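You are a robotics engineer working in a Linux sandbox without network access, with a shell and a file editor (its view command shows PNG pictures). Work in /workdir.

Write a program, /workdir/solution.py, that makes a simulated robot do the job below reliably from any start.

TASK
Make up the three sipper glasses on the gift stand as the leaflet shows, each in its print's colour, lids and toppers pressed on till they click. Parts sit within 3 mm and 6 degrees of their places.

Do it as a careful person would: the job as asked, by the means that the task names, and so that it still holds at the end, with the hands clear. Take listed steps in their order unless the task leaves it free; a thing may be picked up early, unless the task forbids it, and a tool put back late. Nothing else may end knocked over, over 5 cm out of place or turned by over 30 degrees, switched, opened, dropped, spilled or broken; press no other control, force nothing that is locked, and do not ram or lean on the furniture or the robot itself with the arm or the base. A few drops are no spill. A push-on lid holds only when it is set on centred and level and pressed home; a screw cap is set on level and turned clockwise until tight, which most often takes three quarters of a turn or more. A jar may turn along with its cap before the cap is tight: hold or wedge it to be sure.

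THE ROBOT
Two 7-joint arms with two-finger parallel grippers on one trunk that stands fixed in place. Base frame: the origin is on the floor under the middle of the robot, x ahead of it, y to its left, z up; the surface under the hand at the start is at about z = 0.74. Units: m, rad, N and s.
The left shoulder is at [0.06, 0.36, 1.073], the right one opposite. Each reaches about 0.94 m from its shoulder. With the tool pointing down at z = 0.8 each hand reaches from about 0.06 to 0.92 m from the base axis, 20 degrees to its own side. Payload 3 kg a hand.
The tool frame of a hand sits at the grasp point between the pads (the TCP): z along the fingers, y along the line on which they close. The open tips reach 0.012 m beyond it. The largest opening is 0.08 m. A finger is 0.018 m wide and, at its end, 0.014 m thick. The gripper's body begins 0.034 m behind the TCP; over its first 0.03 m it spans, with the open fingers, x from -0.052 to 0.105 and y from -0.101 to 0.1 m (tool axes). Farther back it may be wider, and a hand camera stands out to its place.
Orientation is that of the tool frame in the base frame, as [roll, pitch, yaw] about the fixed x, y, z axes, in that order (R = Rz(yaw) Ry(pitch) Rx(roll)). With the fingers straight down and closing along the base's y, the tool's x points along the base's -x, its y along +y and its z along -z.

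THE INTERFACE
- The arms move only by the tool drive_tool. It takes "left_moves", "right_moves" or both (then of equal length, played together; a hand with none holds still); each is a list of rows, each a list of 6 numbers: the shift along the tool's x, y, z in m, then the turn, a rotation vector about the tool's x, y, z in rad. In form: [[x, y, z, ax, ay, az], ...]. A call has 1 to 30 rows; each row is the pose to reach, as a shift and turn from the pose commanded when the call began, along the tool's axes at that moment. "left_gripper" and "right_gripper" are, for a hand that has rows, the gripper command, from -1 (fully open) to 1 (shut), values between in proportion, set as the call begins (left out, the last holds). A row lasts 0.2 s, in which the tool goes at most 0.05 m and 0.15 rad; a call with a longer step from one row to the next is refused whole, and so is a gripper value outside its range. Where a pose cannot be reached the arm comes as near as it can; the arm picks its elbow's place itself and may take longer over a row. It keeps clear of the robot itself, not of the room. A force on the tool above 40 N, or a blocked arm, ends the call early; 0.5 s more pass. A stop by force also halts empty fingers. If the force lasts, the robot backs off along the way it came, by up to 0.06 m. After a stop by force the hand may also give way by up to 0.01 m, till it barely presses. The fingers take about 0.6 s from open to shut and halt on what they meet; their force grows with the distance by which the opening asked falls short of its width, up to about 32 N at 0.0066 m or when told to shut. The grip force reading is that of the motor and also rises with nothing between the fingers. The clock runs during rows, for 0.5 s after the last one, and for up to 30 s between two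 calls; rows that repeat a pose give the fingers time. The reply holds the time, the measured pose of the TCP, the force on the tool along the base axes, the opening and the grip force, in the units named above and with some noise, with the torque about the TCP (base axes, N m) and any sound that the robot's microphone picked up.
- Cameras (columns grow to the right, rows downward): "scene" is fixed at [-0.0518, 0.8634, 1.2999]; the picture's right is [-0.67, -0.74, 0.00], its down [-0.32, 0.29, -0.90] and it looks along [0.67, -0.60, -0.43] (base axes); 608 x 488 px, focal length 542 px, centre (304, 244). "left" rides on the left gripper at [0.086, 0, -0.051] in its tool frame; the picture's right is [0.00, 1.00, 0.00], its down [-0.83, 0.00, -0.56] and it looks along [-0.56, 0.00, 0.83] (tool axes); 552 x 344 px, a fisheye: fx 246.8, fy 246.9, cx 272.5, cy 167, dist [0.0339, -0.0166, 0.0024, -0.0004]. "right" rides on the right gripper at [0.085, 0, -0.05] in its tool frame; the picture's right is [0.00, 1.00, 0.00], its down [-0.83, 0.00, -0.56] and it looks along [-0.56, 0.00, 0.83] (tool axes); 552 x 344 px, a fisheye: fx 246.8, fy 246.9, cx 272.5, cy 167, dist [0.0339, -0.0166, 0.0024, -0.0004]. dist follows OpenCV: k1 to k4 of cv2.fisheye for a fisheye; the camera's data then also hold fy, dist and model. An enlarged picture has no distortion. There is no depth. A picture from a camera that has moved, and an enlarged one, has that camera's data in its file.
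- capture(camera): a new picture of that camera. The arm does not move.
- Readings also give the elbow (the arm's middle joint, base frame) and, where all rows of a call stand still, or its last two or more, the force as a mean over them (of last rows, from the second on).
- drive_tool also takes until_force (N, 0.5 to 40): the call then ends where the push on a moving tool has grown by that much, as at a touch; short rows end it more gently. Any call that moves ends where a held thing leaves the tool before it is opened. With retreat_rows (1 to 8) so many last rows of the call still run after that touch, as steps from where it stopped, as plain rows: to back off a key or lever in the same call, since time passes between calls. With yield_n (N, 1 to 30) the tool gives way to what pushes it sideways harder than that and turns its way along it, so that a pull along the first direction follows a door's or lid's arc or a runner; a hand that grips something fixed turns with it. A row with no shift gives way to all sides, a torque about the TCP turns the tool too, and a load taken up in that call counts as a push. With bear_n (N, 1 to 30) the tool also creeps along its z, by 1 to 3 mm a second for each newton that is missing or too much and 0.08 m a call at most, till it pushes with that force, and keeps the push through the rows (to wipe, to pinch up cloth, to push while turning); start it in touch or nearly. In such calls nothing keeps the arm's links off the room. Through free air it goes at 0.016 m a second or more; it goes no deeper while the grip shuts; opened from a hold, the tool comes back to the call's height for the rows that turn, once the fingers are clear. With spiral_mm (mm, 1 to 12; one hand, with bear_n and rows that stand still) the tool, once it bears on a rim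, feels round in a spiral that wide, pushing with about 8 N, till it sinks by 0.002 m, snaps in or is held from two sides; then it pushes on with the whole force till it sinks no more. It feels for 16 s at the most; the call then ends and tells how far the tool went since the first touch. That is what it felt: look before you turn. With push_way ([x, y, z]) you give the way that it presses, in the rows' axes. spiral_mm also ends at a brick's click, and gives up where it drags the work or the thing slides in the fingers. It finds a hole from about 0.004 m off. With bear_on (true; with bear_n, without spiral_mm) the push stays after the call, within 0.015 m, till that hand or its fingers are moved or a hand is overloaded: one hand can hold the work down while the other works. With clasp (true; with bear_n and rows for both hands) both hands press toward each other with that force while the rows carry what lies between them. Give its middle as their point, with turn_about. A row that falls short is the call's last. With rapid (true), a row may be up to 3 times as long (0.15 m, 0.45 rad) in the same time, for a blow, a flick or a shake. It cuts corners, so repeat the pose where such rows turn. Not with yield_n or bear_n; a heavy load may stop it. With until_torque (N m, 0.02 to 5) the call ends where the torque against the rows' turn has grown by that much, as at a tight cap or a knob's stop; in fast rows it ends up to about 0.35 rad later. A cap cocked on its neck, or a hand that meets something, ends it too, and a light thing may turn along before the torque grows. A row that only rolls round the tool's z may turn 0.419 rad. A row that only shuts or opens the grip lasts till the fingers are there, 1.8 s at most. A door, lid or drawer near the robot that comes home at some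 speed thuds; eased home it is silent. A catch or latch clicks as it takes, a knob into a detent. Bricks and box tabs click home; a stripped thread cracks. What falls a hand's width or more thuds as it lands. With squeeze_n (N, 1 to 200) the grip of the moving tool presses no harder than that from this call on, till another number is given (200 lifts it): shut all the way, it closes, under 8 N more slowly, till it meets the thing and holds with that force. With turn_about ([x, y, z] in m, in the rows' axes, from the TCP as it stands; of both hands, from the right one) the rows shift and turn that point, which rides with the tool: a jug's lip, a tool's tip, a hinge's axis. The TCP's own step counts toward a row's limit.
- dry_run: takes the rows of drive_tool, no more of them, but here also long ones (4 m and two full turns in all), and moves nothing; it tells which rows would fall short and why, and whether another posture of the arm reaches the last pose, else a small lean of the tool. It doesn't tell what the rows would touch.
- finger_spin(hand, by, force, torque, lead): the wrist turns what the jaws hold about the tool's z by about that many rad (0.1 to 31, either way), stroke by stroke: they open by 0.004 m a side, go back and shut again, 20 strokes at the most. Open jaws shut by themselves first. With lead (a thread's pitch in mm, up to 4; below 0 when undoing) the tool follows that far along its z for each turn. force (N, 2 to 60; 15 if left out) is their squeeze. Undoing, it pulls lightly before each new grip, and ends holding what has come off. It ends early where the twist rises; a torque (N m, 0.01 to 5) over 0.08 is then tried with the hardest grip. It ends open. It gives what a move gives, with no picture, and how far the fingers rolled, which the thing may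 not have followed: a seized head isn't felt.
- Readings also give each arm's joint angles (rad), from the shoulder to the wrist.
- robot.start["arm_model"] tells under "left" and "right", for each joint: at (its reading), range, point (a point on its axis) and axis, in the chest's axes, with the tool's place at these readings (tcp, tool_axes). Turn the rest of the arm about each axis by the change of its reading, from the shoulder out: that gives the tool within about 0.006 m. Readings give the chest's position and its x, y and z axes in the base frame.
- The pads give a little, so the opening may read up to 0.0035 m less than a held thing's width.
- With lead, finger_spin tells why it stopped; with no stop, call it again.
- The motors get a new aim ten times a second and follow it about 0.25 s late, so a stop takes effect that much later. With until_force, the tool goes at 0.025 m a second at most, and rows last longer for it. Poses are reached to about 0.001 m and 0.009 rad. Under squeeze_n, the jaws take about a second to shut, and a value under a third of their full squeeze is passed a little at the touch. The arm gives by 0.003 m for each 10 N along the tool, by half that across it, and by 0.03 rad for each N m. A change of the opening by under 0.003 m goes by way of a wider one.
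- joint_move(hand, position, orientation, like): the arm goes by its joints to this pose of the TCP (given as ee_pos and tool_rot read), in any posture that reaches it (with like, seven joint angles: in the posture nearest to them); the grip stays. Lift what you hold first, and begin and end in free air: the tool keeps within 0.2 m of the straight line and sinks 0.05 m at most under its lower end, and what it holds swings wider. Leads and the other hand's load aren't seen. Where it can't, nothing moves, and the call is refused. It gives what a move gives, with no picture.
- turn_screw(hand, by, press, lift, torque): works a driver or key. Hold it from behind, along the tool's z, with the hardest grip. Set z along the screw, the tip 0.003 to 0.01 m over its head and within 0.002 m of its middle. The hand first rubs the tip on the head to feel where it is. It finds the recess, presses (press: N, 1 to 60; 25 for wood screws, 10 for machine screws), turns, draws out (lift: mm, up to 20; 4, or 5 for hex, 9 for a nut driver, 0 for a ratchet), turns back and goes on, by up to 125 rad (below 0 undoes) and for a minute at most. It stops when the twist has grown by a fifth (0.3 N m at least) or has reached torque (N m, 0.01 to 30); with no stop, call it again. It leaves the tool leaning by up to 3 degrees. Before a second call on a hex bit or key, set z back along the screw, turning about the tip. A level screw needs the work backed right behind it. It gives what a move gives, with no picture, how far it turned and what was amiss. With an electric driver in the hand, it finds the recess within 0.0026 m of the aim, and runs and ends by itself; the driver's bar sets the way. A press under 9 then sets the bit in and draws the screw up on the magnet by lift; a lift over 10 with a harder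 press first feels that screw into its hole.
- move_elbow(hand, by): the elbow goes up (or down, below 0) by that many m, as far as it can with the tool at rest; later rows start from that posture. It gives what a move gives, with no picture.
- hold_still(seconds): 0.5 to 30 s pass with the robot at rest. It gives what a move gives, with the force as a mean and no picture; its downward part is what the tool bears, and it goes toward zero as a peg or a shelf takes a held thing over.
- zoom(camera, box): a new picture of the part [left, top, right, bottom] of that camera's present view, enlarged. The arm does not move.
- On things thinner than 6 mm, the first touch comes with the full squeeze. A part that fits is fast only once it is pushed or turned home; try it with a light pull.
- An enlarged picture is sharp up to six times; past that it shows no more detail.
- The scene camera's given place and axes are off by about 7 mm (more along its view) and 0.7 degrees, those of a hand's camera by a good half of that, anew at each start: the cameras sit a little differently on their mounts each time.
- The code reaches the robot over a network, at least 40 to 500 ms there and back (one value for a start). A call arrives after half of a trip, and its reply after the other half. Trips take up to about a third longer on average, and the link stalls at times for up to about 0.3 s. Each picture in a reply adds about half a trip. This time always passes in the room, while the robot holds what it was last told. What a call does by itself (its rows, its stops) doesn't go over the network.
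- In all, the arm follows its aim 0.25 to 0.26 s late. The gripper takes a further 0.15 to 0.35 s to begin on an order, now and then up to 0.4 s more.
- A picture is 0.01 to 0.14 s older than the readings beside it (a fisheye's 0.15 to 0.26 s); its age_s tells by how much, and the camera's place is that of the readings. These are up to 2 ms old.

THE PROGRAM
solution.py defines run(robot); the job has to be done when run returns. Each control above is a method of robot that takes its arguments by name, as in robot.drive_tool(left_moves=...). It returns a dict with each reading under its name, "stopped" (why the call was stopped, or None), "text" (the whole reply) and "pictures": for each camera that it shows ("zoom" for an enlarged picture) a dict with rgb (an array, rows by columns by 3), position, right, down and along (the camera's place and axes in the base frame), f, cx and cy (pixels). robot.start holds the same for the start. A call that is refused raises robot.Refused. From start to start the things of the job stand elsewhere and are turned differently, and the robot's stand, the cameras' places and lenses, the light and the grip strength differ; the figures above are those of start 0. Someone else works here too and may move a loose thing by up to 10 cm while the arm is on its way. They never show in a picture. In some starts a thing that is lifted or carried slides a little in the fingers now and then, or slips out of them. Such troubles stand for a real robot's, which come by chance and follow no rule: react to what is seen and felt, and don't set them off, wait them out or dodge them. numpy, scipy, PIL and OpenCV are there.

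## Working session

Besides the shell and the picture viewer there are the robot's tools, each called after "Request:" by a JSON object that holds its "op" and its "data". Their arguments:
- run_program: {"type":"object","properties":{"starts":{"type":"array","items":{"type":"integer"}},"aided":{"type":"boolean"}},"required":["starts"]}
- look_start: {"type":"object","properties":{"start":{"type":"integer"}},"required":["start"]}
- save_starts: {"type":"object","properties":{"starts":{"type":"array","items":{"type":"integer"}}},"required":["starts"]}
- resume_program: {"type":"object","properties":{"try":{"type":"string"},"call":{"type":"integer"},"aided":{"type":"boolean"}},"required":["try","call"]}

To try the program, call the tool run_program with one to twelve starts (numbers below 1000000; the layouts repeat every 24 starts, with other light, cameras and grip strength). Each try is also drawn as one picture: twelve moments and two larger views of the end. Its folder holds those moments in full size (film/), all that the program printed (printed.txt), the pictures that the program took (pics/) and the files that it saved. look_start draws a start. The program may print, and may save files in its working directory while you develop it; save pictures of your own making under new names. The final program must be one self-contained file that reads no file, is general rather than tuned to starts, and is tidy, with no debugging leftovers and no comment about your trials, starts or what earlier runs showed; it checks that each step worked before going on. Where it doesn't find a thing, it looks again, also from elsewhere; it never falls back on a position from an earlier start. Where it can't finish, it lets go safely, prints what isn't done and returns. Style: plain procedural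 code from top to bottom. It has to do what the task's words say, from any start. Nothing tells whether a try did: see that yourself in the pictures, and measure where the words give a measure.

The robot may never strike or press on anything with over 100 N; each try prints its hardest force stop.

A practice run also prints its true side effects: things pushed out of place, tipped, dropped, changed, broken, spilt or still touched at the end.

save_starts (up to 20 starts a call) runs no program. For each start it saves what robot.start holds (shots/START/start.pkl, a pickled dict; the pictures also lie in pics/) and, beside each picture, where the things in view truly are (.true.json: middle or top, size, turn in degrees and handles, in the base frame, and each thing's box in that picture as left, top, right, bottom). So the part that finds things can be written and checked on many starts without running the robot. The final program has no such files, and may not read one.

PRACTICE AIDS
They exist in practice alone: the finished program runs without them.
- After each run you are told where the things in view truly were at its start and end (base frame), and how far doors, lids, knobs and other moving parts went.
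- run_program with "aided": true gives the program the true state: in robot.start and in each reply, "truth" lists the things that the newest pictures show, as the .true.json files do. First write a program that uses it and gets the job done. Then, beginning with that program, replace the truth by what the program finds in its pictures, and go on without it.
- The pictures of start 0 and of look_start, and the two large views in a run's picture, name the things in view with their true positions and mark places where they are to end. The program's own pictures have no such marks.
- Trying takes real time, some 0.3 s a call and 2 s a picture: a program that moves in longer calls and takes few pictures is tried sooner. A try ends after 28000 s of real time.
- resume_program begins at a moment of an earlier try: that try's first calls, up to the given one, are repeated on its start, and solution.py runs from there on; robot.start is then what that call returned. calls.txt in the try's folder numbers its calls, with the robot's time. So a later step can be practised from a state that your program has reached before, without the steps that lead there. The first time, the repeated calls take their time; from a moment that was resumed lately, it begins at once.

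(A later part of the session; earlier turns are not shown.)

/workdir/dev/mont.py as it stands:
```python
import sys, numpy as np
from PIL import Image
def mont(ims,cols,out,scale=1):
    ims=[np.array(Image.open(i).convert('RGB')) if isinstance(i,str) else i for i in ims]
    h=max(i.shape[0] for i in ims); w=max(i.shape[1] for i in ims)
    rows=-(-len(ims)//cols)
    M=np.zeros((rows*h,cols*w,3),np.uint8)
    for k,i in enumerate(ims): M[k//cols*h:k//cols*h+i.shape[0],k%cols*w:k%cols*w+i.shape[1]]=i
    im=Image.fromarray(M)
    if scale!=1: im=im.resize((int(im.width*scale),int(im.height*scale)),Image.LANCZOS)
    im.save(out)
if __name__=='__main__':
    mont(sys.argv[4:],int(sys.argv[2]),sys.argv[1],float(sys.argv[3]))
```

```bash
cd /workdir; cat > dev/p1.py <<'E'
"""Make up three sipper glasses on the gift stand, step by step as the leaflet shows."""
import cv2
import numpy as np
from scipy import ndimage
from scipy.optimize import least_squares
from scipy.spatial.transform import Rotation

# ------------------------------------------------------------------ the robot

HANDS = ("left", "right")
SIDE = {"left": 1, "right": -1}
UP = np.array([0.0, 0.0, 1.0])
FINGERS_DOWN = np.diag([-1.0, 1.0, -1.0])
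OPEN = 0.08
ARM_REACH = 0.711                      # shoulder to wrist, a little short of stretched
WRIST_RANGE = np.radians([-195, 100])  # of the left hand; the right one is its mirror image

robot = None
state = {}


def unit(v):
    return v / np.maximum(np.linalg.norm(v, axis=-1, keepdims=True), 1e-12)


def turn(vector):
    return cv2.Rodrigues(np.asarray(vector, float))[0]


def turn_vector(R):
    return Rotation.from_matrix(R).as_rotvec()


def angle(a, b):
    return np.degrees(np.arccos(np.clip(unit(a) @ unit(b), -1, 1)))


def shortest_turn(a, b):
    """The rotation vector that takes direction a to direction b."""
    normal = np.cross(a, b)
    if np.linalg.norm(normal) < 1e-9:
        normal = np.cross(a, [0.6, 0.8, 0.01])
    return unit(normal) * np.radians(angle(a, b))


def heading(v):
    return np.arctan2(v[1], v[0])


def tool(yaw, pitch=0.0):
    """Fingers down and camera toward the robot at (0, 0); a pitch above 0 raises the camera."""
    return turn(UP * yaw) @ FINGERS_DOWN @ turn([0, np.radians(pitch), 0])


def shoulder(hand):
    return np.array([0.06, 0.36 * SIDE[hand], 1.073])


def lean_and_yaw(hand, p, R):
    """Split a tool orientation into a lean and a yaw, the yaw on the wrist's own branch."""
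    lean = shortest_turn(-UP, R[:, 2])
    yaw = heading(-(turn(lean).T @ R)[:, 0])
    middle = heading(p - shoulder(hand)) + SIDE[hand] * WRIST_RANGE.mean()
    return lean, middle + (yaw - middle + np.pi) % (2 * np.pi) - np.pi


def stretch(hand, p, R):
    """Distance from the shoulder to the wrist's middle with the tool at this pose."""
    d = p - 0.207 * R[:, 2] - shoulder(hand)
    along = d @ R[:, 2]
    return np.hypot(along, np.linalg.norm(d - along * R[:, 2]) - 0.088)


def wrist_turn(hand, p, R):
    return SIDE[hand] * (lean_and_yaw(hand, p, R)[1] - heading(p - shoulder(hand)))


def reaches(hand, p, R):
    return (0.25 < stretch(hand, p, R) < ARM_REACH
            and WRIST_RANGE[0] < wrist_turn(hand, p, R) < WRIST_RANGE[1])


def measured(hand):
    reply = state["reply"]
    return (np.array(reply[hand + "_ee_pos"]),
            Rotation.from_euler("xyz", reply[hand + "_tool_rot"]).as_matrix())


def finger_gap(hand):
    return state["reply"][hand + "_finger_gap"]


def poses_between(hand, start, end, step):
    lean0, yaw0 = lean_and_yaw(hand, *start)
    lean1, yaw1 = lean_and_yaw(hand, *end)
    swing = np.linalg.norm(lean1 - lean0) + abs(yaw1 - yaw0)
    n = int(np.ceil(max(np.linalg.norm(end[0] - start[0]) / step, swing / 0.14, 1e-3)))
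    return [(start[0] + s * (end[0] - start[0]),
             turn(lean0 + s * (lean1 - lean0)) @ tool(yaw0 + s * (yaw1 - yaw0)))
            for s in np.arange(1, n + 1) / n]


def poses_through(hand, start, waypoints, step=0.04):
    poses = [start]
    for waypoint in waypoints:
        poses += poses_between(hand, poses[-1], waypoint, step)
    return poses[1:]


def rows_for(hand, poses):
    p0, R0 = state["aim"][hand]
    return [np.r_[R0.T @ (p - p0), turn_vector(R0.T @ R)].tolist() for p, R in poses]


def drive(hand, poses, gap=None, **options):
    """Play the poses as rows. True if they ran to their end."""
    if gap is not None:
        options[hand + "_gripper"] = float(np.clip(1 - 2 * gap / OPEN, -1, 1))
    while poses:
        R0 = state["aim"][hand][1]
        count = next((i for i, (_, R) in enumerate(poses[:30]) if np.trace(R0.T @ R) < -0.8), 30)
        batch, poses = poses[:count], poses[count:]
        reply = robot.drive_tool(**{hand + "_moves": rows_for(hand, batch)}, **options)
        state["reply"] = reply
        state["heard"] += str(reply.get("heard", ""))
        p, R = measured(hand)
        if reply["stopped"] and "as much as was asked" in reply["stopped"]:
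            origin = state["aim"][hand][0]
            way = unit(batch[-1][0] - origin)
            state["aim"][hand] = (origin + way * ((p - origin) @ way), R0)
            return False
        if reply["stopped"] or np.linalg.norm(p - batch[-1][0]) > 0.008:
            state["aim"][hand] = (p, R)
            return False
        state["aim"][hand] = batch[-1]
    return True


def move(hand, waypoints, gap=None):
    """Go through the waypoints in free air and ease into the last one."""
    poses = poses_through(hand, state["aim"][hand], waypoints)
    before = poses[-2] if len(poses) > 1 else state["aim"][hand]
    p, R = poses[-1]
    easing = [(p + s * (before[0] - p), R) for s in (0.25, 0.06, 0)]
    return drive(hand, poses[:-1] + easing, gap)


# ------------------------------------------------------------------ the hand cameras

def begin(machine):
    global robot
    robot = machine
    state.clear()
    state.update(reply=robot.start, heard="", aim={}, mount={}, lens={}, mount_error={})
    for hand in HANDS:
        p, R = state["aim"][hand] = measured(hand)
        lens = state["lens"][hand] = robot.start["pictures"][hand]
        state["mount"][hand] = (R.T @ (lens["position"] - p), R.T @ camera_axes(lens))
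        state["mount_error"][hand] = np.zeros(6)


def camera_axes(picture):
    u, _, vt = np.linalg.svd(np.array([picture["right"], picture["down"], picture["along"]]).T)
    return u @ vt


def fisheye_pixels(hand, pose, points):
    """Where the points would show in the hand's fisheye with the tool at this pose."""
    lens, (offset, axes) = state["lens"][hand], state["mount"][hand]
    q = ((np.atleast_2d(points) - pose[0]) @ pose[1] - offset) @ axes
    off_axis = np.arctan2(np.hypot(q[:, 0], q[:, 1]), q[:, 2])
    bent = off_axis * np.polyval(np.r_[lens["dist"][::-1], 1], off_axis ** 2)
    return [lens["cx"], lens["cy"]] + lens["f"] * bent[:, None] * unit(q[:, :2])


def zoom(hand, box):
    """An enlarged picture, with the tool's pose and opening at the time."""
    picture = robot.zoom(camera=hand, box=[int(round(x)) for x in box])["pictures"]["zoom"]
    return dict(picture, hand=hand, pose=measured(hand), gap=finger_gap(hand),
                axes=camera_axes(picture))


def zoom_on(hand, points, margin):
    """An enlarged picture of the points and the margin (m) around them."""
    around = np.atleast_2d(points)[:, None] + margin * np.vstack([np.eye(3), -np.eye(3)])
    pixels = fisheye_pixels(hand, measured(hand), around.reshape(-1, 3))
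    low, high = pixels.min(0), pixels.max(0)
    size = np.array(state["lens"][hand]["rgb"].shape[1::-1])
    half = np.clip((high - low).max() / 2, 46, 150)
    middle = np.clip((low + high) / 2, half, size - half)
    return zoom(hand, np.r_[middle - half, middle + half])


def camera(picture):
    """The true place and axes of the camera, as far as its mount has been measured."""
    error = state["mount_error"][picture["hand"]]
    return picture["position"] + picture["axes"] @ error[:3], picture["axes"] @ turn(error[3:])


def project(picture, points):
    place, axes = camera(picture)
    q = (points - place) @ axes
    return picture["f"] * q[..., :2] / np.maximum(q[..., 2:], 1e-3) + [picture["cx"], picture["cy"]]


def rays(picture, pixels):
    flat = (np.asarray(pixels, float) - [picture["cx"], picture["cy"]]) / picture["f"]
    return unit(np.concatenate([flat, np.ones_like(flat[..., :1])], -1)) @ camera(picture)[1].T


def at_height(picture, pixels, z):
    place, way = camera(picture)[0], rays(picture, pixels)
    return place + way * (z - place[2]) / np.minimum(way[..., 2:], -1e-3)


def viewing_pose(hand, point, R, height, sideways=0.0, down=-8.0):
    """The tool's pose at this height from which the point shows so many degrees off the camera's axis."""
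    offset, axes = state["mount"][hand]
    way = R @ axes @ unit(np.r_[np.tan(np.radians([sideways, down])), 1])
    place = point + way * (height + (R @ offset)[2] - point[2]) / way[2]
    return place - R @ offset, R
E
cat dev/p1.py > solution.py; cat >> solution.py <<'E'

import pickle
LOG=[]
def keep(pic,tag,**kw):
    d=dict(pic,tag=tag,**kw); d['png']=cv2.imencode('.png',d.pop('rgb'))[1]; LOG.append(d)
def run(machine):
    begin(machine)
    truth={}
    for t in robot.start['truth']: truth[(t['name'],tuple(t['centre']))]=t
    truth=list(truth.values())
    for hand,ys in (('left',(0.1,0.35,0.6)),('right',(-0.1,-0.33))):
        p,R=state['aim'][hand]
        move(hand,[(np.r_[p[:2],1.08],R)],gap=0)
        st=[(0.50,y,15) for y in ys]+[(0.68,y,3) for y in ys[::-1]]
        for x,y,pitch in st:
            ok=move(hand,[(np.array([x,y,1.08]),tool(0,pitch))])
            if not ok: print('fail',hand,x,y,stretch(hand,np.array([x,y,1.08]),tool(0,pitch)))
            keep(zoom(hand,[142,0,402,260]),'survey')
        move(hand,[(np.array([0.4,0.42*SIDE[hand],1.08]),tool(0))],gap=0.08)
    for hand in HANDS:
        c=[t for t in truth if ('lid' in t['name'] or 'boot' in t['name']) and t['tilt']==0]
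        t=min(c,key=lambda t:np.linalg.norm(np.array(t['centre'][:2])-[0.5,0.3*SIDE[hand]]))
        P=np.array(t['centre']); az=heading(P-shoulder(hand))
        for yaw,pitch,z,u,v in [(-90,0,.93,0,5),(-30,0,.93,25,-25),(0,20,1.06,0,0),(0,25,.93,0,5),(30,0,.93,-25,-25),(90,0,.93,0,5)]:
            pose=viewing_pose(hand,P,tool(az+np.radians(yaw),pitch),z,u,v)
            if reaches(hand,*pose):
                ok=move(hand,[pose])
                if ok: keep(zoom_on(hand,P,0.045),'calib',thing=t)
                else: print('fail calib',hand,yaw,state['reply']['stopped'])
            else: print('skip',hand,yaw,pitch)
        mine=[t for t in truth if (t['centre'][1]>-0.04)==(hand=='left')]
        mine.sort(key=lambda t:t['centre'][1])
        for t in mine:
            P=np.array(t['centre']); az=heading(P-shoulder(hand))
            odd=t['tilt']>5 or t['name']=='sipper glass'
            for dy in ((0,-60*SIDE[hand]) if odd else (0,)):
                for pitch,v in ((0,-8),(0,2),(-10,0),(-20,0),(-25,5)):
                    pose=viewing_pose(hand,P,tool(az+np.radians(dy),pitch),0.94 if dy==0 else 1.02,0,v)
                    if reaches(hand,*pose):
                        if move(hand,[pose]):
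                            keep(zoom_on(hand,P,max(t['size'])*0.55+0.02),'close',thing=t)
                        else: print('fail',hand,t['name'],state['reply']['stopped'])
                        break
        move(hand,[(np.array([0.4,0.42*SIDE[hand],1.08]),tool(0))])
    pickle.dump(dict(log=LOG,truth=truth,mount=state['mount']),open('data.pkl','wb'))
E
```

```text
(no output)
```

Request:
{"op": "run_program", "data": {"starts": [0,1,2,5,7,8,9,10], "aided": true}}

```text
start 0: the program ran to its end; ended at 147 s after 90 calls; force stops 0; side effects: none; picture: runs/011_start0/film.png
truly, at the start (base frame, m): gift stand middle [0.61, 0.184, 0.749], turned -92.0 degrees; purple glass boot middle [0.514, 0.532, 0.76], turned -149.0 degrees; sipper glass middle [0.633, 0.629, 0.783], turned 149.0 degrees; purple straw middle [0.732, -0.156, 0.815], turned 3.0 degrees; pink glass boot middle [0.876, 0.575, 0.751], turned -132.0 degrees; sipper glass middle [0.666, 0.5, 0.792], turned -128.0 degrees; pink straw middle [0.553, -0.165, 0.815], turned 3.0 degrees; yellow glass boot middle [0.463, 0.351, 0.757], turned -117.0 degrees; sipper glass middle [0.743, 0.273, 0.783], turned -153.0 degrees; yellow straw middle [0.642, -0.161, 0.815], turned 3.0 degrees; purple sipper lid middle [0.439, 0.024, 0.749], turned 77.0 degrees; purple straw topper middle [0.559, 0.016, 0.758], turned 54.0 degrees; pink sipper lid middle [0.512, 0.107, 0.749], turned 73.0 degrees; pink straw topper middle [0.497, -0.142, 0.752], turned 45.0 degrees; yellow sipper lid middle [0.693, -0.255, 0.749], turned 171.0 degrees; yellow straw topper middle [0.516, -0.185, 0.758], turned 111.0 degrees
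truly, at the end (base frame, m): gift stand middle [0.61, 0.184, 0.749], turned -92.0 degrees; purple glass boot middle [0.514, 0.532, 0.76], turned -149.0 degrees; sipper glass middle [0.633, 0.629, 0.783], turned 149.0 degrees; purple straw middle [0.732, -0.156, 0.815], turned 3.0 degrees; pink glass boot middle [0.876, 0.575, 0.751], turned -132.0 degrees; sipper glass middle [0.666, 0.5, 0.792], turned -128.0 degrees; pink straw middle [0.553, -0.165, 0.815], turned 3.0 degrees; yellow glass boot middle [0.463, 0.351, 0.757], turned -117.0 degrees; sipper glass middle [0.743, 0.273, 0.783], turned -153.0 degrees; yellow straw middle [0.642, -0.161, 0.815], turned 3.0 degrees; purple sipper lid middle [0.439, 0.024, 0.749], turned 77.0 degrees; purple straw topper middle [0.559, 0.016, 0.758], turned 54.0 degrees; pink sipper lid middle [0.512, 0.107, 0.749], turned 73.0 degrees; pink straw topper middle [0.497, -0.142, 0.752], turned 45.0 degrees; yellow sipper lid middle [0.693, -0.255, 0.749], turned 171.0 degrees; yellow straw topper middle [0.516, -0.185, 0.758], turned 111.0 degrees
skip left 90 0

start 1: the program ran to its end; ended at 131 s after 86 calls; force stops 0; side effects: none; picture: runs/011_start1/film.png
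truly, at the start (base frame, m): gift stand middle [0.705, 0.213, 0.749], turned -94.0 degrees; purple glass boot middle [0.715, 0.387, 0.758], turned 95.0 degrees; sipper glass middle [0.805, 0.278, 0.783], turned 76.0 degrees; purple straw middle [0.786, -0.175, 0.815], turned 0.0 degrees; pink glass boot middle [0.652, 0.511, 0.76], turned -79.0 degrees; sipper glass middle [0.565, 0.309, 0.783], turned 173.0 degrees; pink straw middle [0.606, -0.175, 0.815], turned 0.0 degrees; yellow glass boot middle [0.575, 0.107, 0.751], turned 2.0 degrees; sipper glass middle [0.597, 0.626, 0.783], turned -12.0 degrees; yellow straw middle [0.696, -0.175, 0.815], turned 0.0 degrees; purple sipper lid middle [0.659, -0.02, 0.758], turned -112.0 degrees; purple straw topper middle [0.867, 0.101, 0.749], turned 155.0 degrees; pink sipper lid middle [0.577, -0.262, 0.749], turned -122.0 degrees; pink straw topper middle [0.845, -0.087, 0.749], turned -28.0 degrees; yellow sipper lid middle [0.751, -0.263, 0.749], turned -42.0 degrees; yellow straw topper middle [0.535, -0.008, 0.749], turned -55.0 degrees
truly, at the end (base frame, m): gift stand middle [0.705, 0.213, 0.749], turned -94.0 degrees; purple glass boot middle [0.715, 0.387, 0.758], turned 95.0 degrees; sipper glass middle [0.805, 0.278, 0.783], turned 76.0 degrees; purple straw middle [0.786, -0.175, 0.815], turned 0.0 degrees; pink glass boot middle [0.652, 0.511, 0.76], turned -79.0 degrees; sipper glass middle [0.565, 0.309, 0.783], turned 173.0 degrees; pink straw middle [0.606, -0.175, 0.815], turned 0.0 degrees; yellow glass boot middle [0.575, 0.107, 0.751], turned 2.0 degrees; sipper glass middle [0.597, 0.626, 0.783], turned -12.0 degrees; yellow straw middle [0.696, -0.175, 0.815], turned 0.0 degrees;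 purple sipper lid middle [0.659, -0.02, 0.758], turned -112.0 degrees; purple straw topper middle [0.867, 0.101, 0.749], turned 155.0 degrees; pink sipper lid middle [0.577, -0.262, 0.749], turned -122.0 degrees; pink straw topper middle [0.845, -0.087, 0.749], turned -28.0 degrees; yellow sipper lid middle [0.751, -0.263, 0.749], turned -42.0 degrees; yellow straw topper middle [0.535, -0.008, 0.749], turned -55.0 degrees
skip left 90 0
skip right -90 0

start 2: the program ran to its end; ended at 118 s after 85 calls; force stops 3, the hardest at 54 N; side effects: none; picture: runs/011_start2/film.png
truly, at the start (base frame, m): gift stand middle [0.716, 0.192, 0.749], turned -5.0 degrees; purple glass boot middle [0.802, 0.611, 0.751], turned 83.0 degrees; sipper glass middle [0.581, 0.626, 0.783], turned -78.0 degrees; purple straw middle [0.786, -0.175, 0.815], turned 0.0 degrees; pink glass boot middle [0.818, 0.326, 0.751], turned 105.0 degrees; sipper glass middle [0.7, 0.497, 0.792], turned -172.0 degrees; pink straw middle [0.606, -0.175, 0.815], turned 0.0 degrees; yellow glass boot middle [0.83, 0.451, 0.76], turned 82.0 degrees; sipper glass middle [0.53, 0.348, 0.783], turned 72.0 degrees; yellow straw middle [0.696, -0.175, 0.815], turned 0.0 degrees; purple sipper lid middle [0.733, -0.347, 0.749], turned 24.0 degrees; purple straw topper middle [0.856, -0.226, 0.749], turned 68.0 degrees; pink sipper lid middle [0.532, 0.202, 0.749], turned -147.0 degrees; pink straw topper middle [0.844, -0.099, 0.749], turned -24.0 degrees; yellow sipper lid middle [0.772, 0.016, 0.756], turned 117.0 degrees; yellow straw topper middle [0.556, -0.233, 0.749], turned -84.0 degrees
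truly, at the end (base frame, m): gift stand middle [0.716, 0.192, 0.749], turned -5.0 degrees; purple glass boot middle [0.802, 0.611, 0.751], turned 83.0 degrees; sipper glass middle [0.581, 0.626, 0.783], turned -78.0 degrees; purple straw middle [0.786, -0.175, 0.815], turned 0.0 degrees; pink glass boot middle [0.818, 0.326, 0.751], turned 105.0 degrees; sipper glass middle [0.7, 0.497, 0.792], turned -172.0 degrees; pink straw middle [0.606, -0.175, 0.815], turned 0.0 degrees; yellow glass boot middle [0.83, 0.451, 0.76], turned 82.0 degrees; sipper glass middle [0.53, 0.348, 0.783], turned 72.0 degrees; yellow straw middle [0.696, -0.175, 0.815], turned 0.0 degrees; purple sipper lid middle [0.733, -0.347, 0.749], turned 24.0 degrees; purple straw topper middle [0.856, -0.226, 0.749], turned 68.0 degrees; pink sipper lid middle [0.532, 0.202, 0.749], turned -147.0 degrees; pink straw topper middle [0.844, -0.099, 0.749], turned -24.0 degrees; yellow sipper lid middle [0.772, 0.016, 0.756], turned 117.0 degrees; yellow straw topper middle [0.556, -0.233, 0.749], turned -84.0 degrees
skip left 90 0
fail calib right -30 stopped in row 10 (right hand): the force on the tool passed its limit at 40 N (the readings are from after the stop); the commanded pose is now the measured one
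fail right purple sipper lid stopped in row 4 (right hand): the force on the tool passed its limit at 54 N (the readings are from after the stop); the commanded pose is now the measured one
fail right yellow straw topper stopped in row 2 (right hand): the force on the tool passed its limit at 40 N (the readings are from after the stop); the commanded pose is now the measured one

start 5: the program ran to its end; ended at 149 s after 88 calls; force stops 2, the hardest at 51 N; side effects: none; picture: runs/011_start5/film.png
truly, at the start (base frame, m): gift stand middle [0.4, 0.213, 0.749], turned 83.0 degrees; purple glass boot middle [0.565, 0.618, 0.758], turned 3.0 degrees; sipper glass middle [0.703, 0.494, 0.765], turned 95.0 degrees; purple straw middle [0.586, -0.175, 0.815], turned 0.0 degrees; pink glass boot middle [0.513, 0.122, 0.751], turned -74.0 degrees; sipper glass middle [0.428, 0.588, 0.792], turned -157.0 degrees; pink straw middle [0.406, -0.175, 0.815], turned 0.0 degrees; yellow glass boot middle [0.571, 0.298, 0.751], turned 95.0 degrees; sipper glass middle [0.693, 0.582, 0.783], turned -33.0 degrees; yellow straw middle [0.496, -0.175, 0.815], turned 0.0 degrees; purple sipper lid middle [0.624, 0.026, 0.754], turned -97.0 degrees; purple straw topper middle [0.645, -0.059, 0.749], turned -2.0 degrees; pink sipper lid middle [0.629, 0.123, 0.749], turned -92.0 degrees; pink straw topper middle [0.332, 0.005, 0.749], turned 90.0 degrees; yellow sipper lid middle [0.473, -0.334, 0.749], turned -9.0 degrees; yellow straw topper middle [0.645, -0.119, 0.753], turned -92.0 degrees
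truly, at the end (base frame, m): gift stand middle [0.4, 0.213, 0.749], turned 83.0 degrees; purple glass boot middle [0.565, 0.618, 0.758], turned 3.0 degrees; sipper glass middle [0.703, 0.494, 0.765], turned 95.0 degrees; purple straw middle [0.586, -0.175, 0.815], turned 0.0 degrees; pink glass boot middle [0.513, 0.122, 0.751], turned -74.0 degrees; sipper glass middle [0.428, 0.588, 0.792], turned -157.0 degrees; pink straw middle [0.406, -0.175, 0.815], turned 0.0 degrees; yellow glass boot middle [0.571, 0.298, 0.751], turned 95.0 degrees; sipper glass middle [0.693, 0.582, 0.783], turned -33.0 degrees; yellow straw middle [0.496, -0.175, 0.815], turned 0.0 degrees; purple sipper lid middle [0.624, 0.026, 0.754], turned -97.0 degrees; purple straw topper middle [0.645, -0.059, 0.749], turned -2.0 degrees; pink sipper lid middle [0.629, 0.123, 0.749], turned -92.0 degrees; pink straw topper middle [0.332, 0.005, 0.749], turned 90.0 degrees; yellow sipper lid middle [0.473, -0.334, 0.749], turned -9.0 degrees; yellow straw topper middle [0.645, -0.119, 0.753], turned -92.0 degrees
skip left 90 0
skip right -90 0
fail calib right -30 stopped in row 3 (right hand): the force on the tool passed its limit at 40 N (the readings are from after the stop); the commanded pose is now the measured one
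fail calib right 90 stopped in row 10 (right hand): the force on the tool passed its limit at 51 N (the readings are from after the stop); the commanded pose is now the measured one

start 7: the program ran to its end; ended at 129 s after 88 calls; force stops 0; side effects: none; picture: runs/011_start7/film.png
truly, at the start (base frame, m): gift stand middle [0.817, 0.185, 0.749], turned -98.0 degrees; purple glass boot middle [0.904, 0.541, 0.751], turned 0.0 degrees; sipper glass middle [0.578, 0.608, 0.783], turned 174.0 degrees; purple straw middle [0.786, -0.175, 0.815], turned 0.0 degrees; pink glass boot middle [0.566, 0.249, 0.751], turned -7.0 degrees; sipper glass middle [0.617, 0.472, 0.792], turned -117.0 degrees; pink straw middle [0.606, -0.175, 0.815], turned 0.0 degrees; yellow glass boot middle [0.601, 0.349, 0.757], turned -77.0 degrees; sipper glass middle [0.702, 0.3, 0.765], turned 4.0 degrees; yellow straw middle [0.696, -0.175, 0.815], turned 0.0 degrees; purple sipper lid middle [0.55, -0.028, 0.755], turned -49.0 degrees; purple straw topper middle [0.612, -0.119, 0.758], turned -88.0 degrees; pink sipper lid middle [0.669, 0.005, 0.758], turned 122.0 degrees; pink straw topper middle [0.825, -0.062, 0.758], turned -147.0 degrees; yellow sipper lid middle [0.587, 0.077, 0.749], turned -174.0 degrees; yellow straw topper middle [0.68, -0.331, 0.749], turned 127.0 degrees
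truly, at the end (base frame, m): gift stand middle [0.817, 0.185, 0.749], turned -98.0 degrees; purple glass boot middle [0.904, 0.541, 0.751], turned 0.0 degrees; sipper glass middle [0.578, 0.608, 0.783], turned 174.0 degrees; purple straw middle [0.786, -0.175, 0.815], turned 0.0 degrees; pink glass boot middle [0.566, 0.249, 0.751], turned -7.0 degrees; sipper glass middle [0.617, 0.472, 0.792], turned -117.0 degrees; pink straw middle [0.606, -0.175, 0.815], turned 0.0 degrees; yellow glass boot middle [0.601, 0.349, 0.757], turned -77.0 degrees; sipper glass middle [0.702, 0.3, 0.765], turned 4.0 degrees; yellow straw middle [0.696, -0.175, 0.815], turned 0.0 degrees; purple sipper lid middle [0.55, -0.028, 0.755], turned -49.0 degrees; purple straw topper middle [0.612, -0.119, 0.758], turned -88.0 degrees; pink sipper lid middle [0.669, 0.005, 0.758], turned 122.0 degrees; pink straw topper middle [0.825, -0.062, 0.758], turned -147.0 degrees; yellow sipper lid middle [0.587, 0.077, 0.749], turned -174.0 degrees; yellow straw topper middle [0.68, -0.331, 0.749], turned 127.0 degrees
skip left 90 0
skip right 0 25

start 8: the program ran to its end; ended at 120 s after 88 calls; force stops 0; side effects: none; picture: runs/011_start8/film.png
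truly, at the start (base frame, m): gift stand middle [0.723, 0.165, 0.749], turned -63.0 degrees; purple glass boot middle [0.94, 0.415, 0.751], turned 149.0 degrees; sipper glass middle [0.67, 0.34, 0.783], turned -91.0 degrees; purple straw middle [0.786, -0.175, 0.815], turned 0.0 degrees; pink glass boot middle [0.77, 0.562, 0.758], turned 164.0 degrees; sipper glass middle [0.512, 0.59, 0.783], turned -32.0 degrees; pink straw middle [0.606, -0.175, 0.815], turned 0.0 degrees; yellow glass boot middle [0.747, 0.391, 0.76], turned 111.0 degrees; sipper glass middle [0.584, 0.414, 0.792], turned -156.0 degrees; yellow straw middle [0.696, -0.175, 0.815], turned 0.0 degrees; purple sipper lid middle [0.713, -0.129, 0.758], turned 0.0 degrees; purple straw topper middle [0.586, 0.104, 0.749], turned -113.0 degrees; pink sipper lid middle [0.534, -0.048, 0.749], turned -5.0 degrees; pink straw topper middle [0.863, -0.065, 0.749], turned -20.0 degrees; yellow sipper lid middle [0.632, -0.255, 0.749], turned -58.0 degrees; yellow straw topper middle [0.851, 0.052, 0.749], turned -180.0 degrees
truly, at the end (base frame, m): gift stand middle [0.723, 0.165, 0.749], turned -63.0 degrees; purple glass boot middle [0.94, 0.415, 0.751], turned 149.0 degrees; sipper glass middle [0.67, 0.34, 0.783], turned -91.0 degrees; purple straw middle [0.786, -0.175, 0.815], turned 0.0 degrees; pink glass boot middle [0.77, 0.562, 0.758], turned 164.0 degrees; sipper glass middle [0.512, 0.59, 0.783], turned -32.0 degrees; pink straw middle [0.606, -0.175, 0.815], turned 0.0 degrees; yellow glass boot middle [0.747, 0.391, 0.76], turned 111.0 degrees; sipper glass middle [0.584, 0.414, 0.792], turned -156.0 degrees; yellow straw middle [0.696, -0.175, 0.815], turned 0.0 degrees; purple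 sipper lid middle [0.713, -0.129, 0.758], turned 0.0 degrees; purple straw topper middle [0.586, 0.104, 0.749], turned -113.0 degrees; pink sipper lid middle [0.534, -0.048, 0.749], turned -5.0 degrees; pink straw topper middle [0.863, -0.065, 0.749], turned -20.0 degrees; yellow sipper lid middle [0.632, -0.255, 0.749], turned -58.0 degrees; yellow straw topper middle [0.851, 0.052, 0.749], turned -180.0 degrees
skip right -90 0

start 9: the program ran to its end; ended at 123 s after 88 calls; force stops 0; side effects: none; picture: runs/011_start9/film.png
truly, at the start (base frame, m): gift stand middle [0.616, 0.085, 0.749], turned -90.0 degrees; purple glass boot middle [0.745, 0.471, 0.756], turned -72.0 degrees; sipper glass middle [0.489, 0.528, 0.765], turned 174.0 degrees; purple straw middle [0.66, -0.313, 0.815], turned -1.0 degrees; pink glass boot middle [0.737, 0.202, 0.751], turned -117.0 degrees; sipper glass middle [0.436, 0.188, 0.783], turned 77.0 degrees; pink straw middle [0.48, -0.31, 0.815], turned -1.0 degrees; yellow glass boot middle [0.495, 0.064, 0.751], turned 114.0 degrees; sipper glass middle [0.588, 0.534, 0.765], turned 180.0 degrees; yellow straw middle [0.57, -0.312, 0.815], turned -1.0 degrees; purple sipper lid middle [0.518, 0.169, 0.749], turned -171.0 degrees; purple straw topper middle [0.599, -0.271, 0.758], turned -10.0 degrees; pink sipper lid middle [0.733, 0.105, 0.749], turned -44.0 degrees; pink straw topper middle [0.78, -0.271, 0.749], turned 67.0 degrees; yellow sipper lid middle [0.658, -0.129, 0.758], turned 147.0 degrees; yellow straw topper middle [0.471, -0.087, 0.749], turned 45.0 degrees
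truly, at the end (base frame, m): gift stand middle [0.616, 0.085, 0.749], turned -90.0 degrees; purple glass boot middle [0.745, 0.471, 0.756], turned -72.0 degrees; sipper glass middle [0.489, 0.528, 0.765], turned 174.0 degrees; purple straw middle [0.66, -0.313, 0.815], turned -1.0 degrees; pink glass boot middle [0.737, 0.202, 0.751], turned -117.0 degrees; sipper glass middle [0.436, 0.188, 0.783], turned 77.0 degrees; pink straw middle [0.48, -0.31, 0.815], turned -1.0 degrees; yellow glass boot middle [0.495, 0.064, 0.751], turned 114.0 degrees; sipper glass middle [0.588, 0.534, 0.765], turned 180.0 degrees; yellow straw middle [0.57, -0.312, 0.815], turned -1.0 degrees; purple sipper lid middle [0.518, 0.169, 0.749], turned -171.0 degrees; purple straw topper middle [0.599, -0.271, 0.758], turned -10.0 degrees; pink sipper lid middle [0.733, 0.105, 0.749], turned -44.0 degrees; pink straw topper middle [0.78, -0.271, 0.749], turned 67.0 degrees; yellow sipper lid middle [0.658, -0.129, 0.758], turned 147.0 degrees; yellow straw topper middle [0.471, -0.087, 0.749], turned 45.0 degrees
skip left 90 0

start 10: the program ran to its end; ended at 128 s after 88 calls; force stops 0; side effects: none; picture: runs/011_start10/film.png
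truly, at the start (base frame, m): gift stand middle [0.599, 0.18, 0.749], turned 117.0 degrees; purple glass boot middle [0.547, 0.381, 0.76], turned 103.0 degrees; sipper glass middle [0.629, 0.463, 0.792], turned 26.0 degrees; purple straw middle [0.797, -0.165, 0.815], turned 4.0 degrees; pink glass boot middle [0.852, 0.409, 0.751], turned 159.0 degrees; sipper glass middle [0.576, 0.579, 0.783], turned 7.0 degrees; pink straw middle [0.618, -0.176, 0.815], turned 4.0 degrees; yellow glass boot middle [0.757, 0.232, 0.751], turned -120.0 degrees; sipper glass middle [0.659, 0.594, 0.783], turned 96.0 degrees; yellow straw middle [0.708, -0.171, 0.815], turned 4.0 degrees; purple sipper lid middle [0.797, 0.1, 0.749], turned 77.0 degrees; purple straw topper middle [0.726, 0.066, 0.749], turned 118.0 degrees; pink sipper lid middle [0.776, -0.273, 0.749], turned 159.0 degrees; pink straw topper middle [0.803, 0.01, 0.758], turned 18.0 degrees; yellow sipper lid middle [0.591, -0.09, 0.758], turned 93.0 degrees; yellow straw topper middle [0.665, -0.312, 0.749], turned 18.0 degrees
truly, at the end (base frame, m): gift stand middle [0.599, 0.18, 0.749], turned 117.0 degrees; purple glass boot middle [0.547, 0.381, 0.76], turned 103.0 degrees; sipper glass middle [0.629, 0.463, 0.792], turned 26.0 degrees; purple straw middle [0.797, -0.165, 0.815], turned 4.0 degrees; pink glass boot middle [0.852, 0.409, 0.751], turned 159.0 degrees; sipper glass middle [0.576, 0.579, 0.783], turned 7.0 degrees; pink straw middle [0.618, -0.176, 0.815], turned 4.0 degrees; yellow glass boot middle [0.757, 0.232, 0.751], turned -120.0 degrees; sipper glass middle [0.659, 0.594, 0.783], turned 96.0 degrees; yellow straw middle [0.708, -0.171, 0.815], turned 4.0 degrees; purple sipper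 lid middle [0.797, 0.1, 0.749], turned 77.0 degrees; purple straw topper middle [0.726, 0.066, 0.749], turned 118.0 degrees; pink sipper lid middle [0.776, -0.273, 0.749], turned 159.0 degrees; pink straw topper middle [0.803, 0.01, 0.758], turned 18.0 degrees; yellow sipper lid middle [0.591, -0.09, 0.758], turned 93.0 degrees; yellow straw topper middle [0.665, -0.312, 0.749], turned 18.0 degrees
skip left 90 0
```

```bash
cd /workdir; ls runs/011_start2 runs/011_start2/film; sed -n 58,90p runs/011_start2/calls.txt | tr '\n' ';'; python3 dev/mont.py /tmp/a.png 3 0.8 $(ls runs/011_start2/film/* | tail -3) $(ls runs/011_start5/film/* | tail -4 | head -3)
```

```text
runs/011_start2:
calls.txt
data.pkl
film
film.png
pics
printed.txt
solution.py

runs/011_start2/film:
00_0s.png
01_13s.png
02_19s.png
03_33s.png
04_47s.png
05_58s.png
06_64s.png
07_77s.png
08_89s.png
09_101s.png
10_107s.png
11_118s.png
58 79.9 s zoom;59 82.6 s drive_tool;60 82.7 s zoom;61 85.2 s drive_tool;62 88.6 s drive_tool;63 88.8 s zoom;64 91.3 s drive_tool;65 93.7 s drive_tool;66 93.8 s zoom;67 95.7 s drive_tool;68 95.8 s zoom;69 98.3 s drive_tool;70 98.5 s zoom;71 101.1 s drive_tool;72 101.3 s zoom;73 102.7 s drive_tool;74 103.7 s drive_tool;75 106.5 s drive_tool;76 106.6 s zoom;77 108.1 s drive_tool;78 108.2 s zoom;79 110.3 s drive_tool;80 110.5 s zoom;81 112.2 s drive_tool;82 112.3 s zoom;83 114.2 s drive_tool;84 114.3 s zoom;85 118.3 s drive_tool;
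```

View /tmp/a.png

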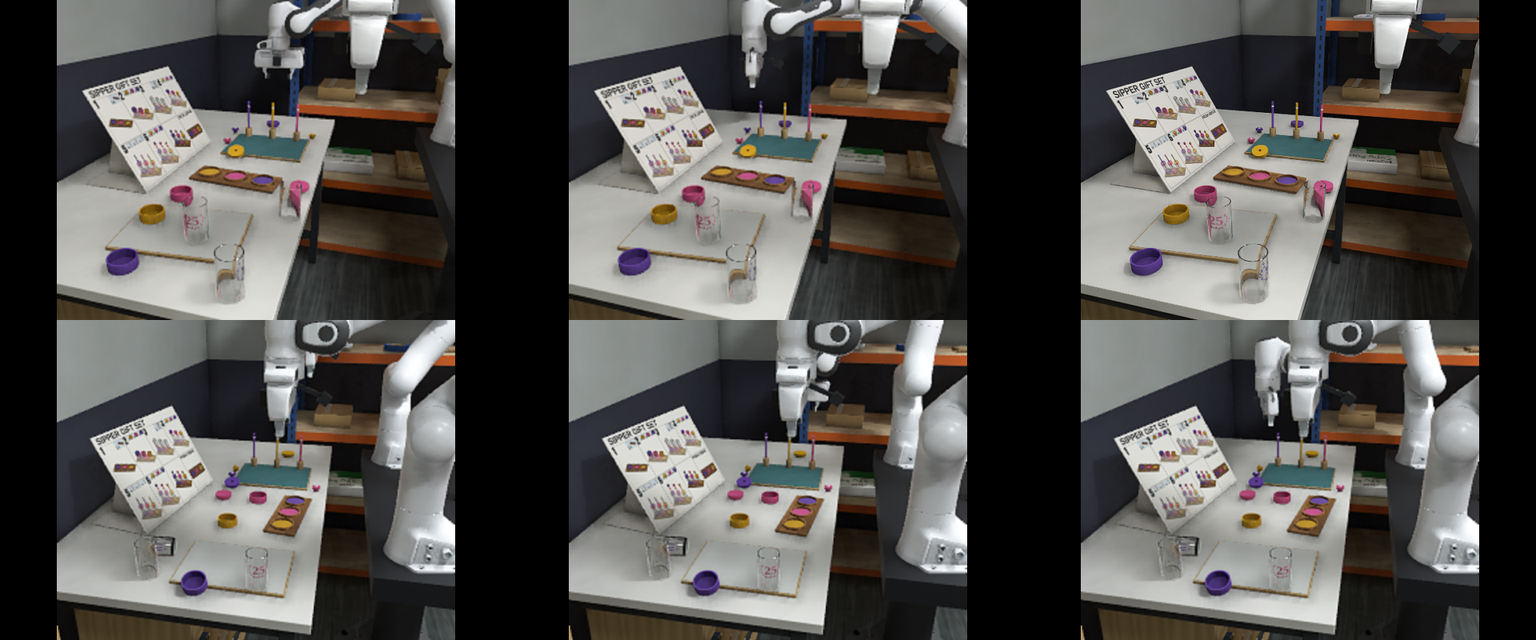

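```bash
cd /workdir; cat > dev/dv.py <<'E'
import sys,pickle,glob,time,importlib,os
import numpy as np,cv2
sys.path.insert(0,'/workdir/dev')
from mont import mont
np.set_printoptions(precision=4,suppress=True,linewidth=160)
def lib(*parts):
    g={}
    src=''.join(open(f'/workdir/dev/{p}.py').read()+'\n\n' for p in parts)
    open('/tmp/_lib.py','w').write(src)
    exec(compile(src,'/tmp/_lib.py','exec'),g); return g
def load(g,s,run='011'):
    d=pickle.load(open(f'/workdir/runs/{run}_start{s}/data.pkl','rb'))
    for p in d['log']: p['rgb']=cv2.imdecode(p['png'],1)
    class R: start=pickle.load(open(f'/workdir/shots/{s}/start.pkl','rb'))
    g['begin'](R)
    return d
E
cat > /tmp/t.py <<'E'
from dv import *
g=lib('p1'); globals().update(g)
ims=[]
for s in (2,5,9):
    d=load(g,s)
    st=g['robot'].start
    ims.append(st['pictures']['right']['rgb'])
    print(s,st['right_ee_pos'])
    t=[p for p in d['log'] if p['tag']=='calib' and p['hand']=='right']
    P=np.array(t[0]['thing']['centre']); az=heading(P-shoulder('right'))
    for yaw,pitch,z,u,v in [(-30,0,.93,25,-25),(90,0,.93,0,5)]:
        print(viewing_pose('right',P,tool(az+np.radians(yaw),pitch),z,u,v)[0])
    ims+= [p['rgb'] for p in d['log'] if p['tag']=='survey' and p['hand']=='right'][1:3]
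mont(ims,3,'/tmp/a.png',0.75)
E
PYTHONPATH=dev python3 /tmp/t.py
```

```text
Traceback (most recent call last):
  File "/tmp/t.py", line 1, in <module>
    from dv import *
  File "/workdir/dev/dv.py", line 2, in <module>
    import numpy as np,cv2
ModuleNotFoundError: No module named 'cv2'
```

View /tmp/a.png

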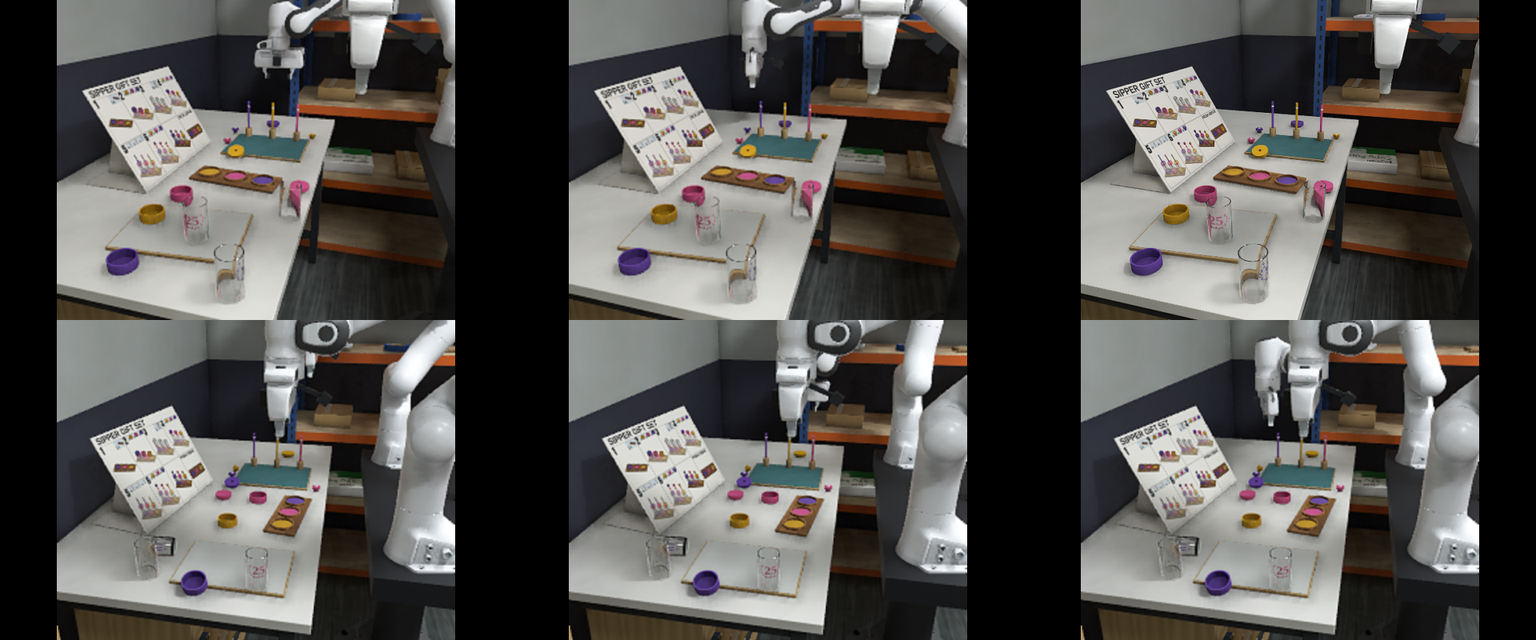

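```bash
cd /workdir; echo $PYTHONPATH; cat > py <<'E'
#!/bin/bash
PYTHONPATH=/workdir/dev:$PYTHONPATH exec python3 "$@"
E
chmod +x py; ./py /tmp/t.py
```

```text
2 [0.5476, -0.2456, 0.9824]
[ 0.7285 -0.4591  0.93  ]
[ 0.7359 -0.4486  0.93  ]
5 [0.6026, -0.3357, 1.019]
[ 0.4736 -0.4451  0.93  ]
[ 0.4792 -0.4357  0.93  ]
9 [0.4812, -0.269, 1.0641]
[ 0.6936 -0.2298  0.93  ]
[ 0.6911 -0.2184  0.93  ]
```

View /tmp/a.png

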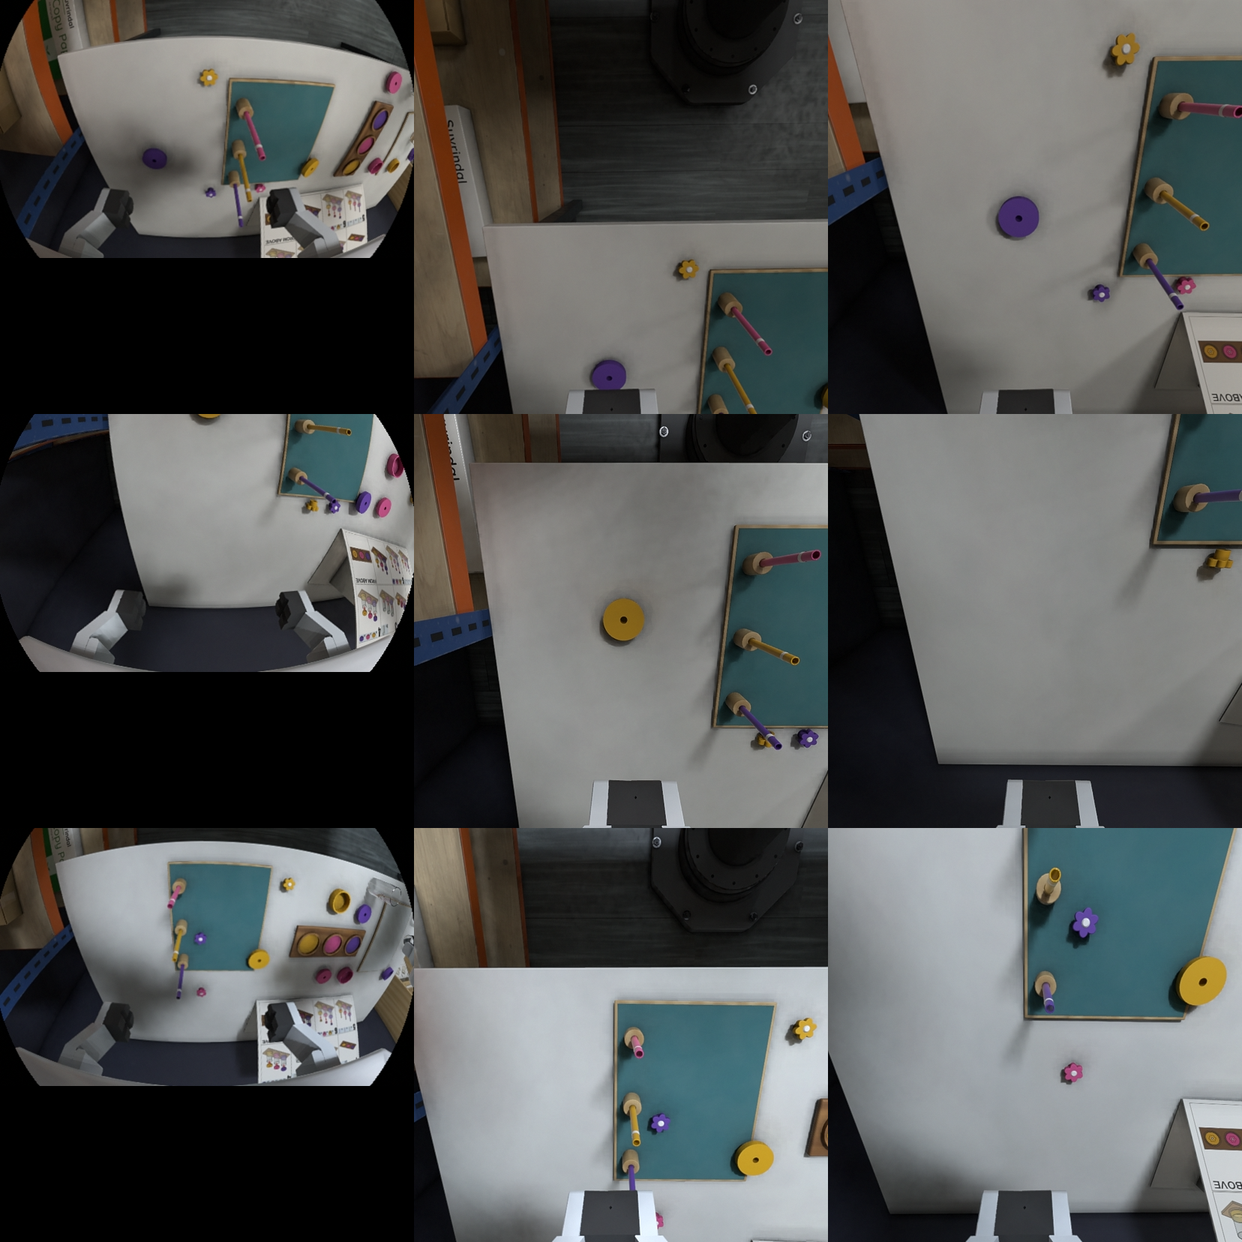

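```bash
cd /workdir
cat > /tmp/t.py <<'E'
from dv import *
g=lib('p1'); globals().update(g)
ims=[];im2=[]
for s in (5,7,9):
    d=load(g,s)
    ims+= [p['rgb'] for p in d['log'] if p['tag']=='close' and p['thing']['name']=='sipper glass' and p['thing']['tilt']>5]
    L=[p['rgb'] for p in d['log'] if p['tag']=='survey' and p['hand']=='left']
    im2+=[L[i] for i in ((2,3) if s==5 else (4,3) if s==7 else (1,2))]
mont(ims,4,'/tmp/a.png',0.7); mont(im2,3,'/tmp/b.png',0.9)
E
./py /tmp/t.py
```

```text
(no output)
```

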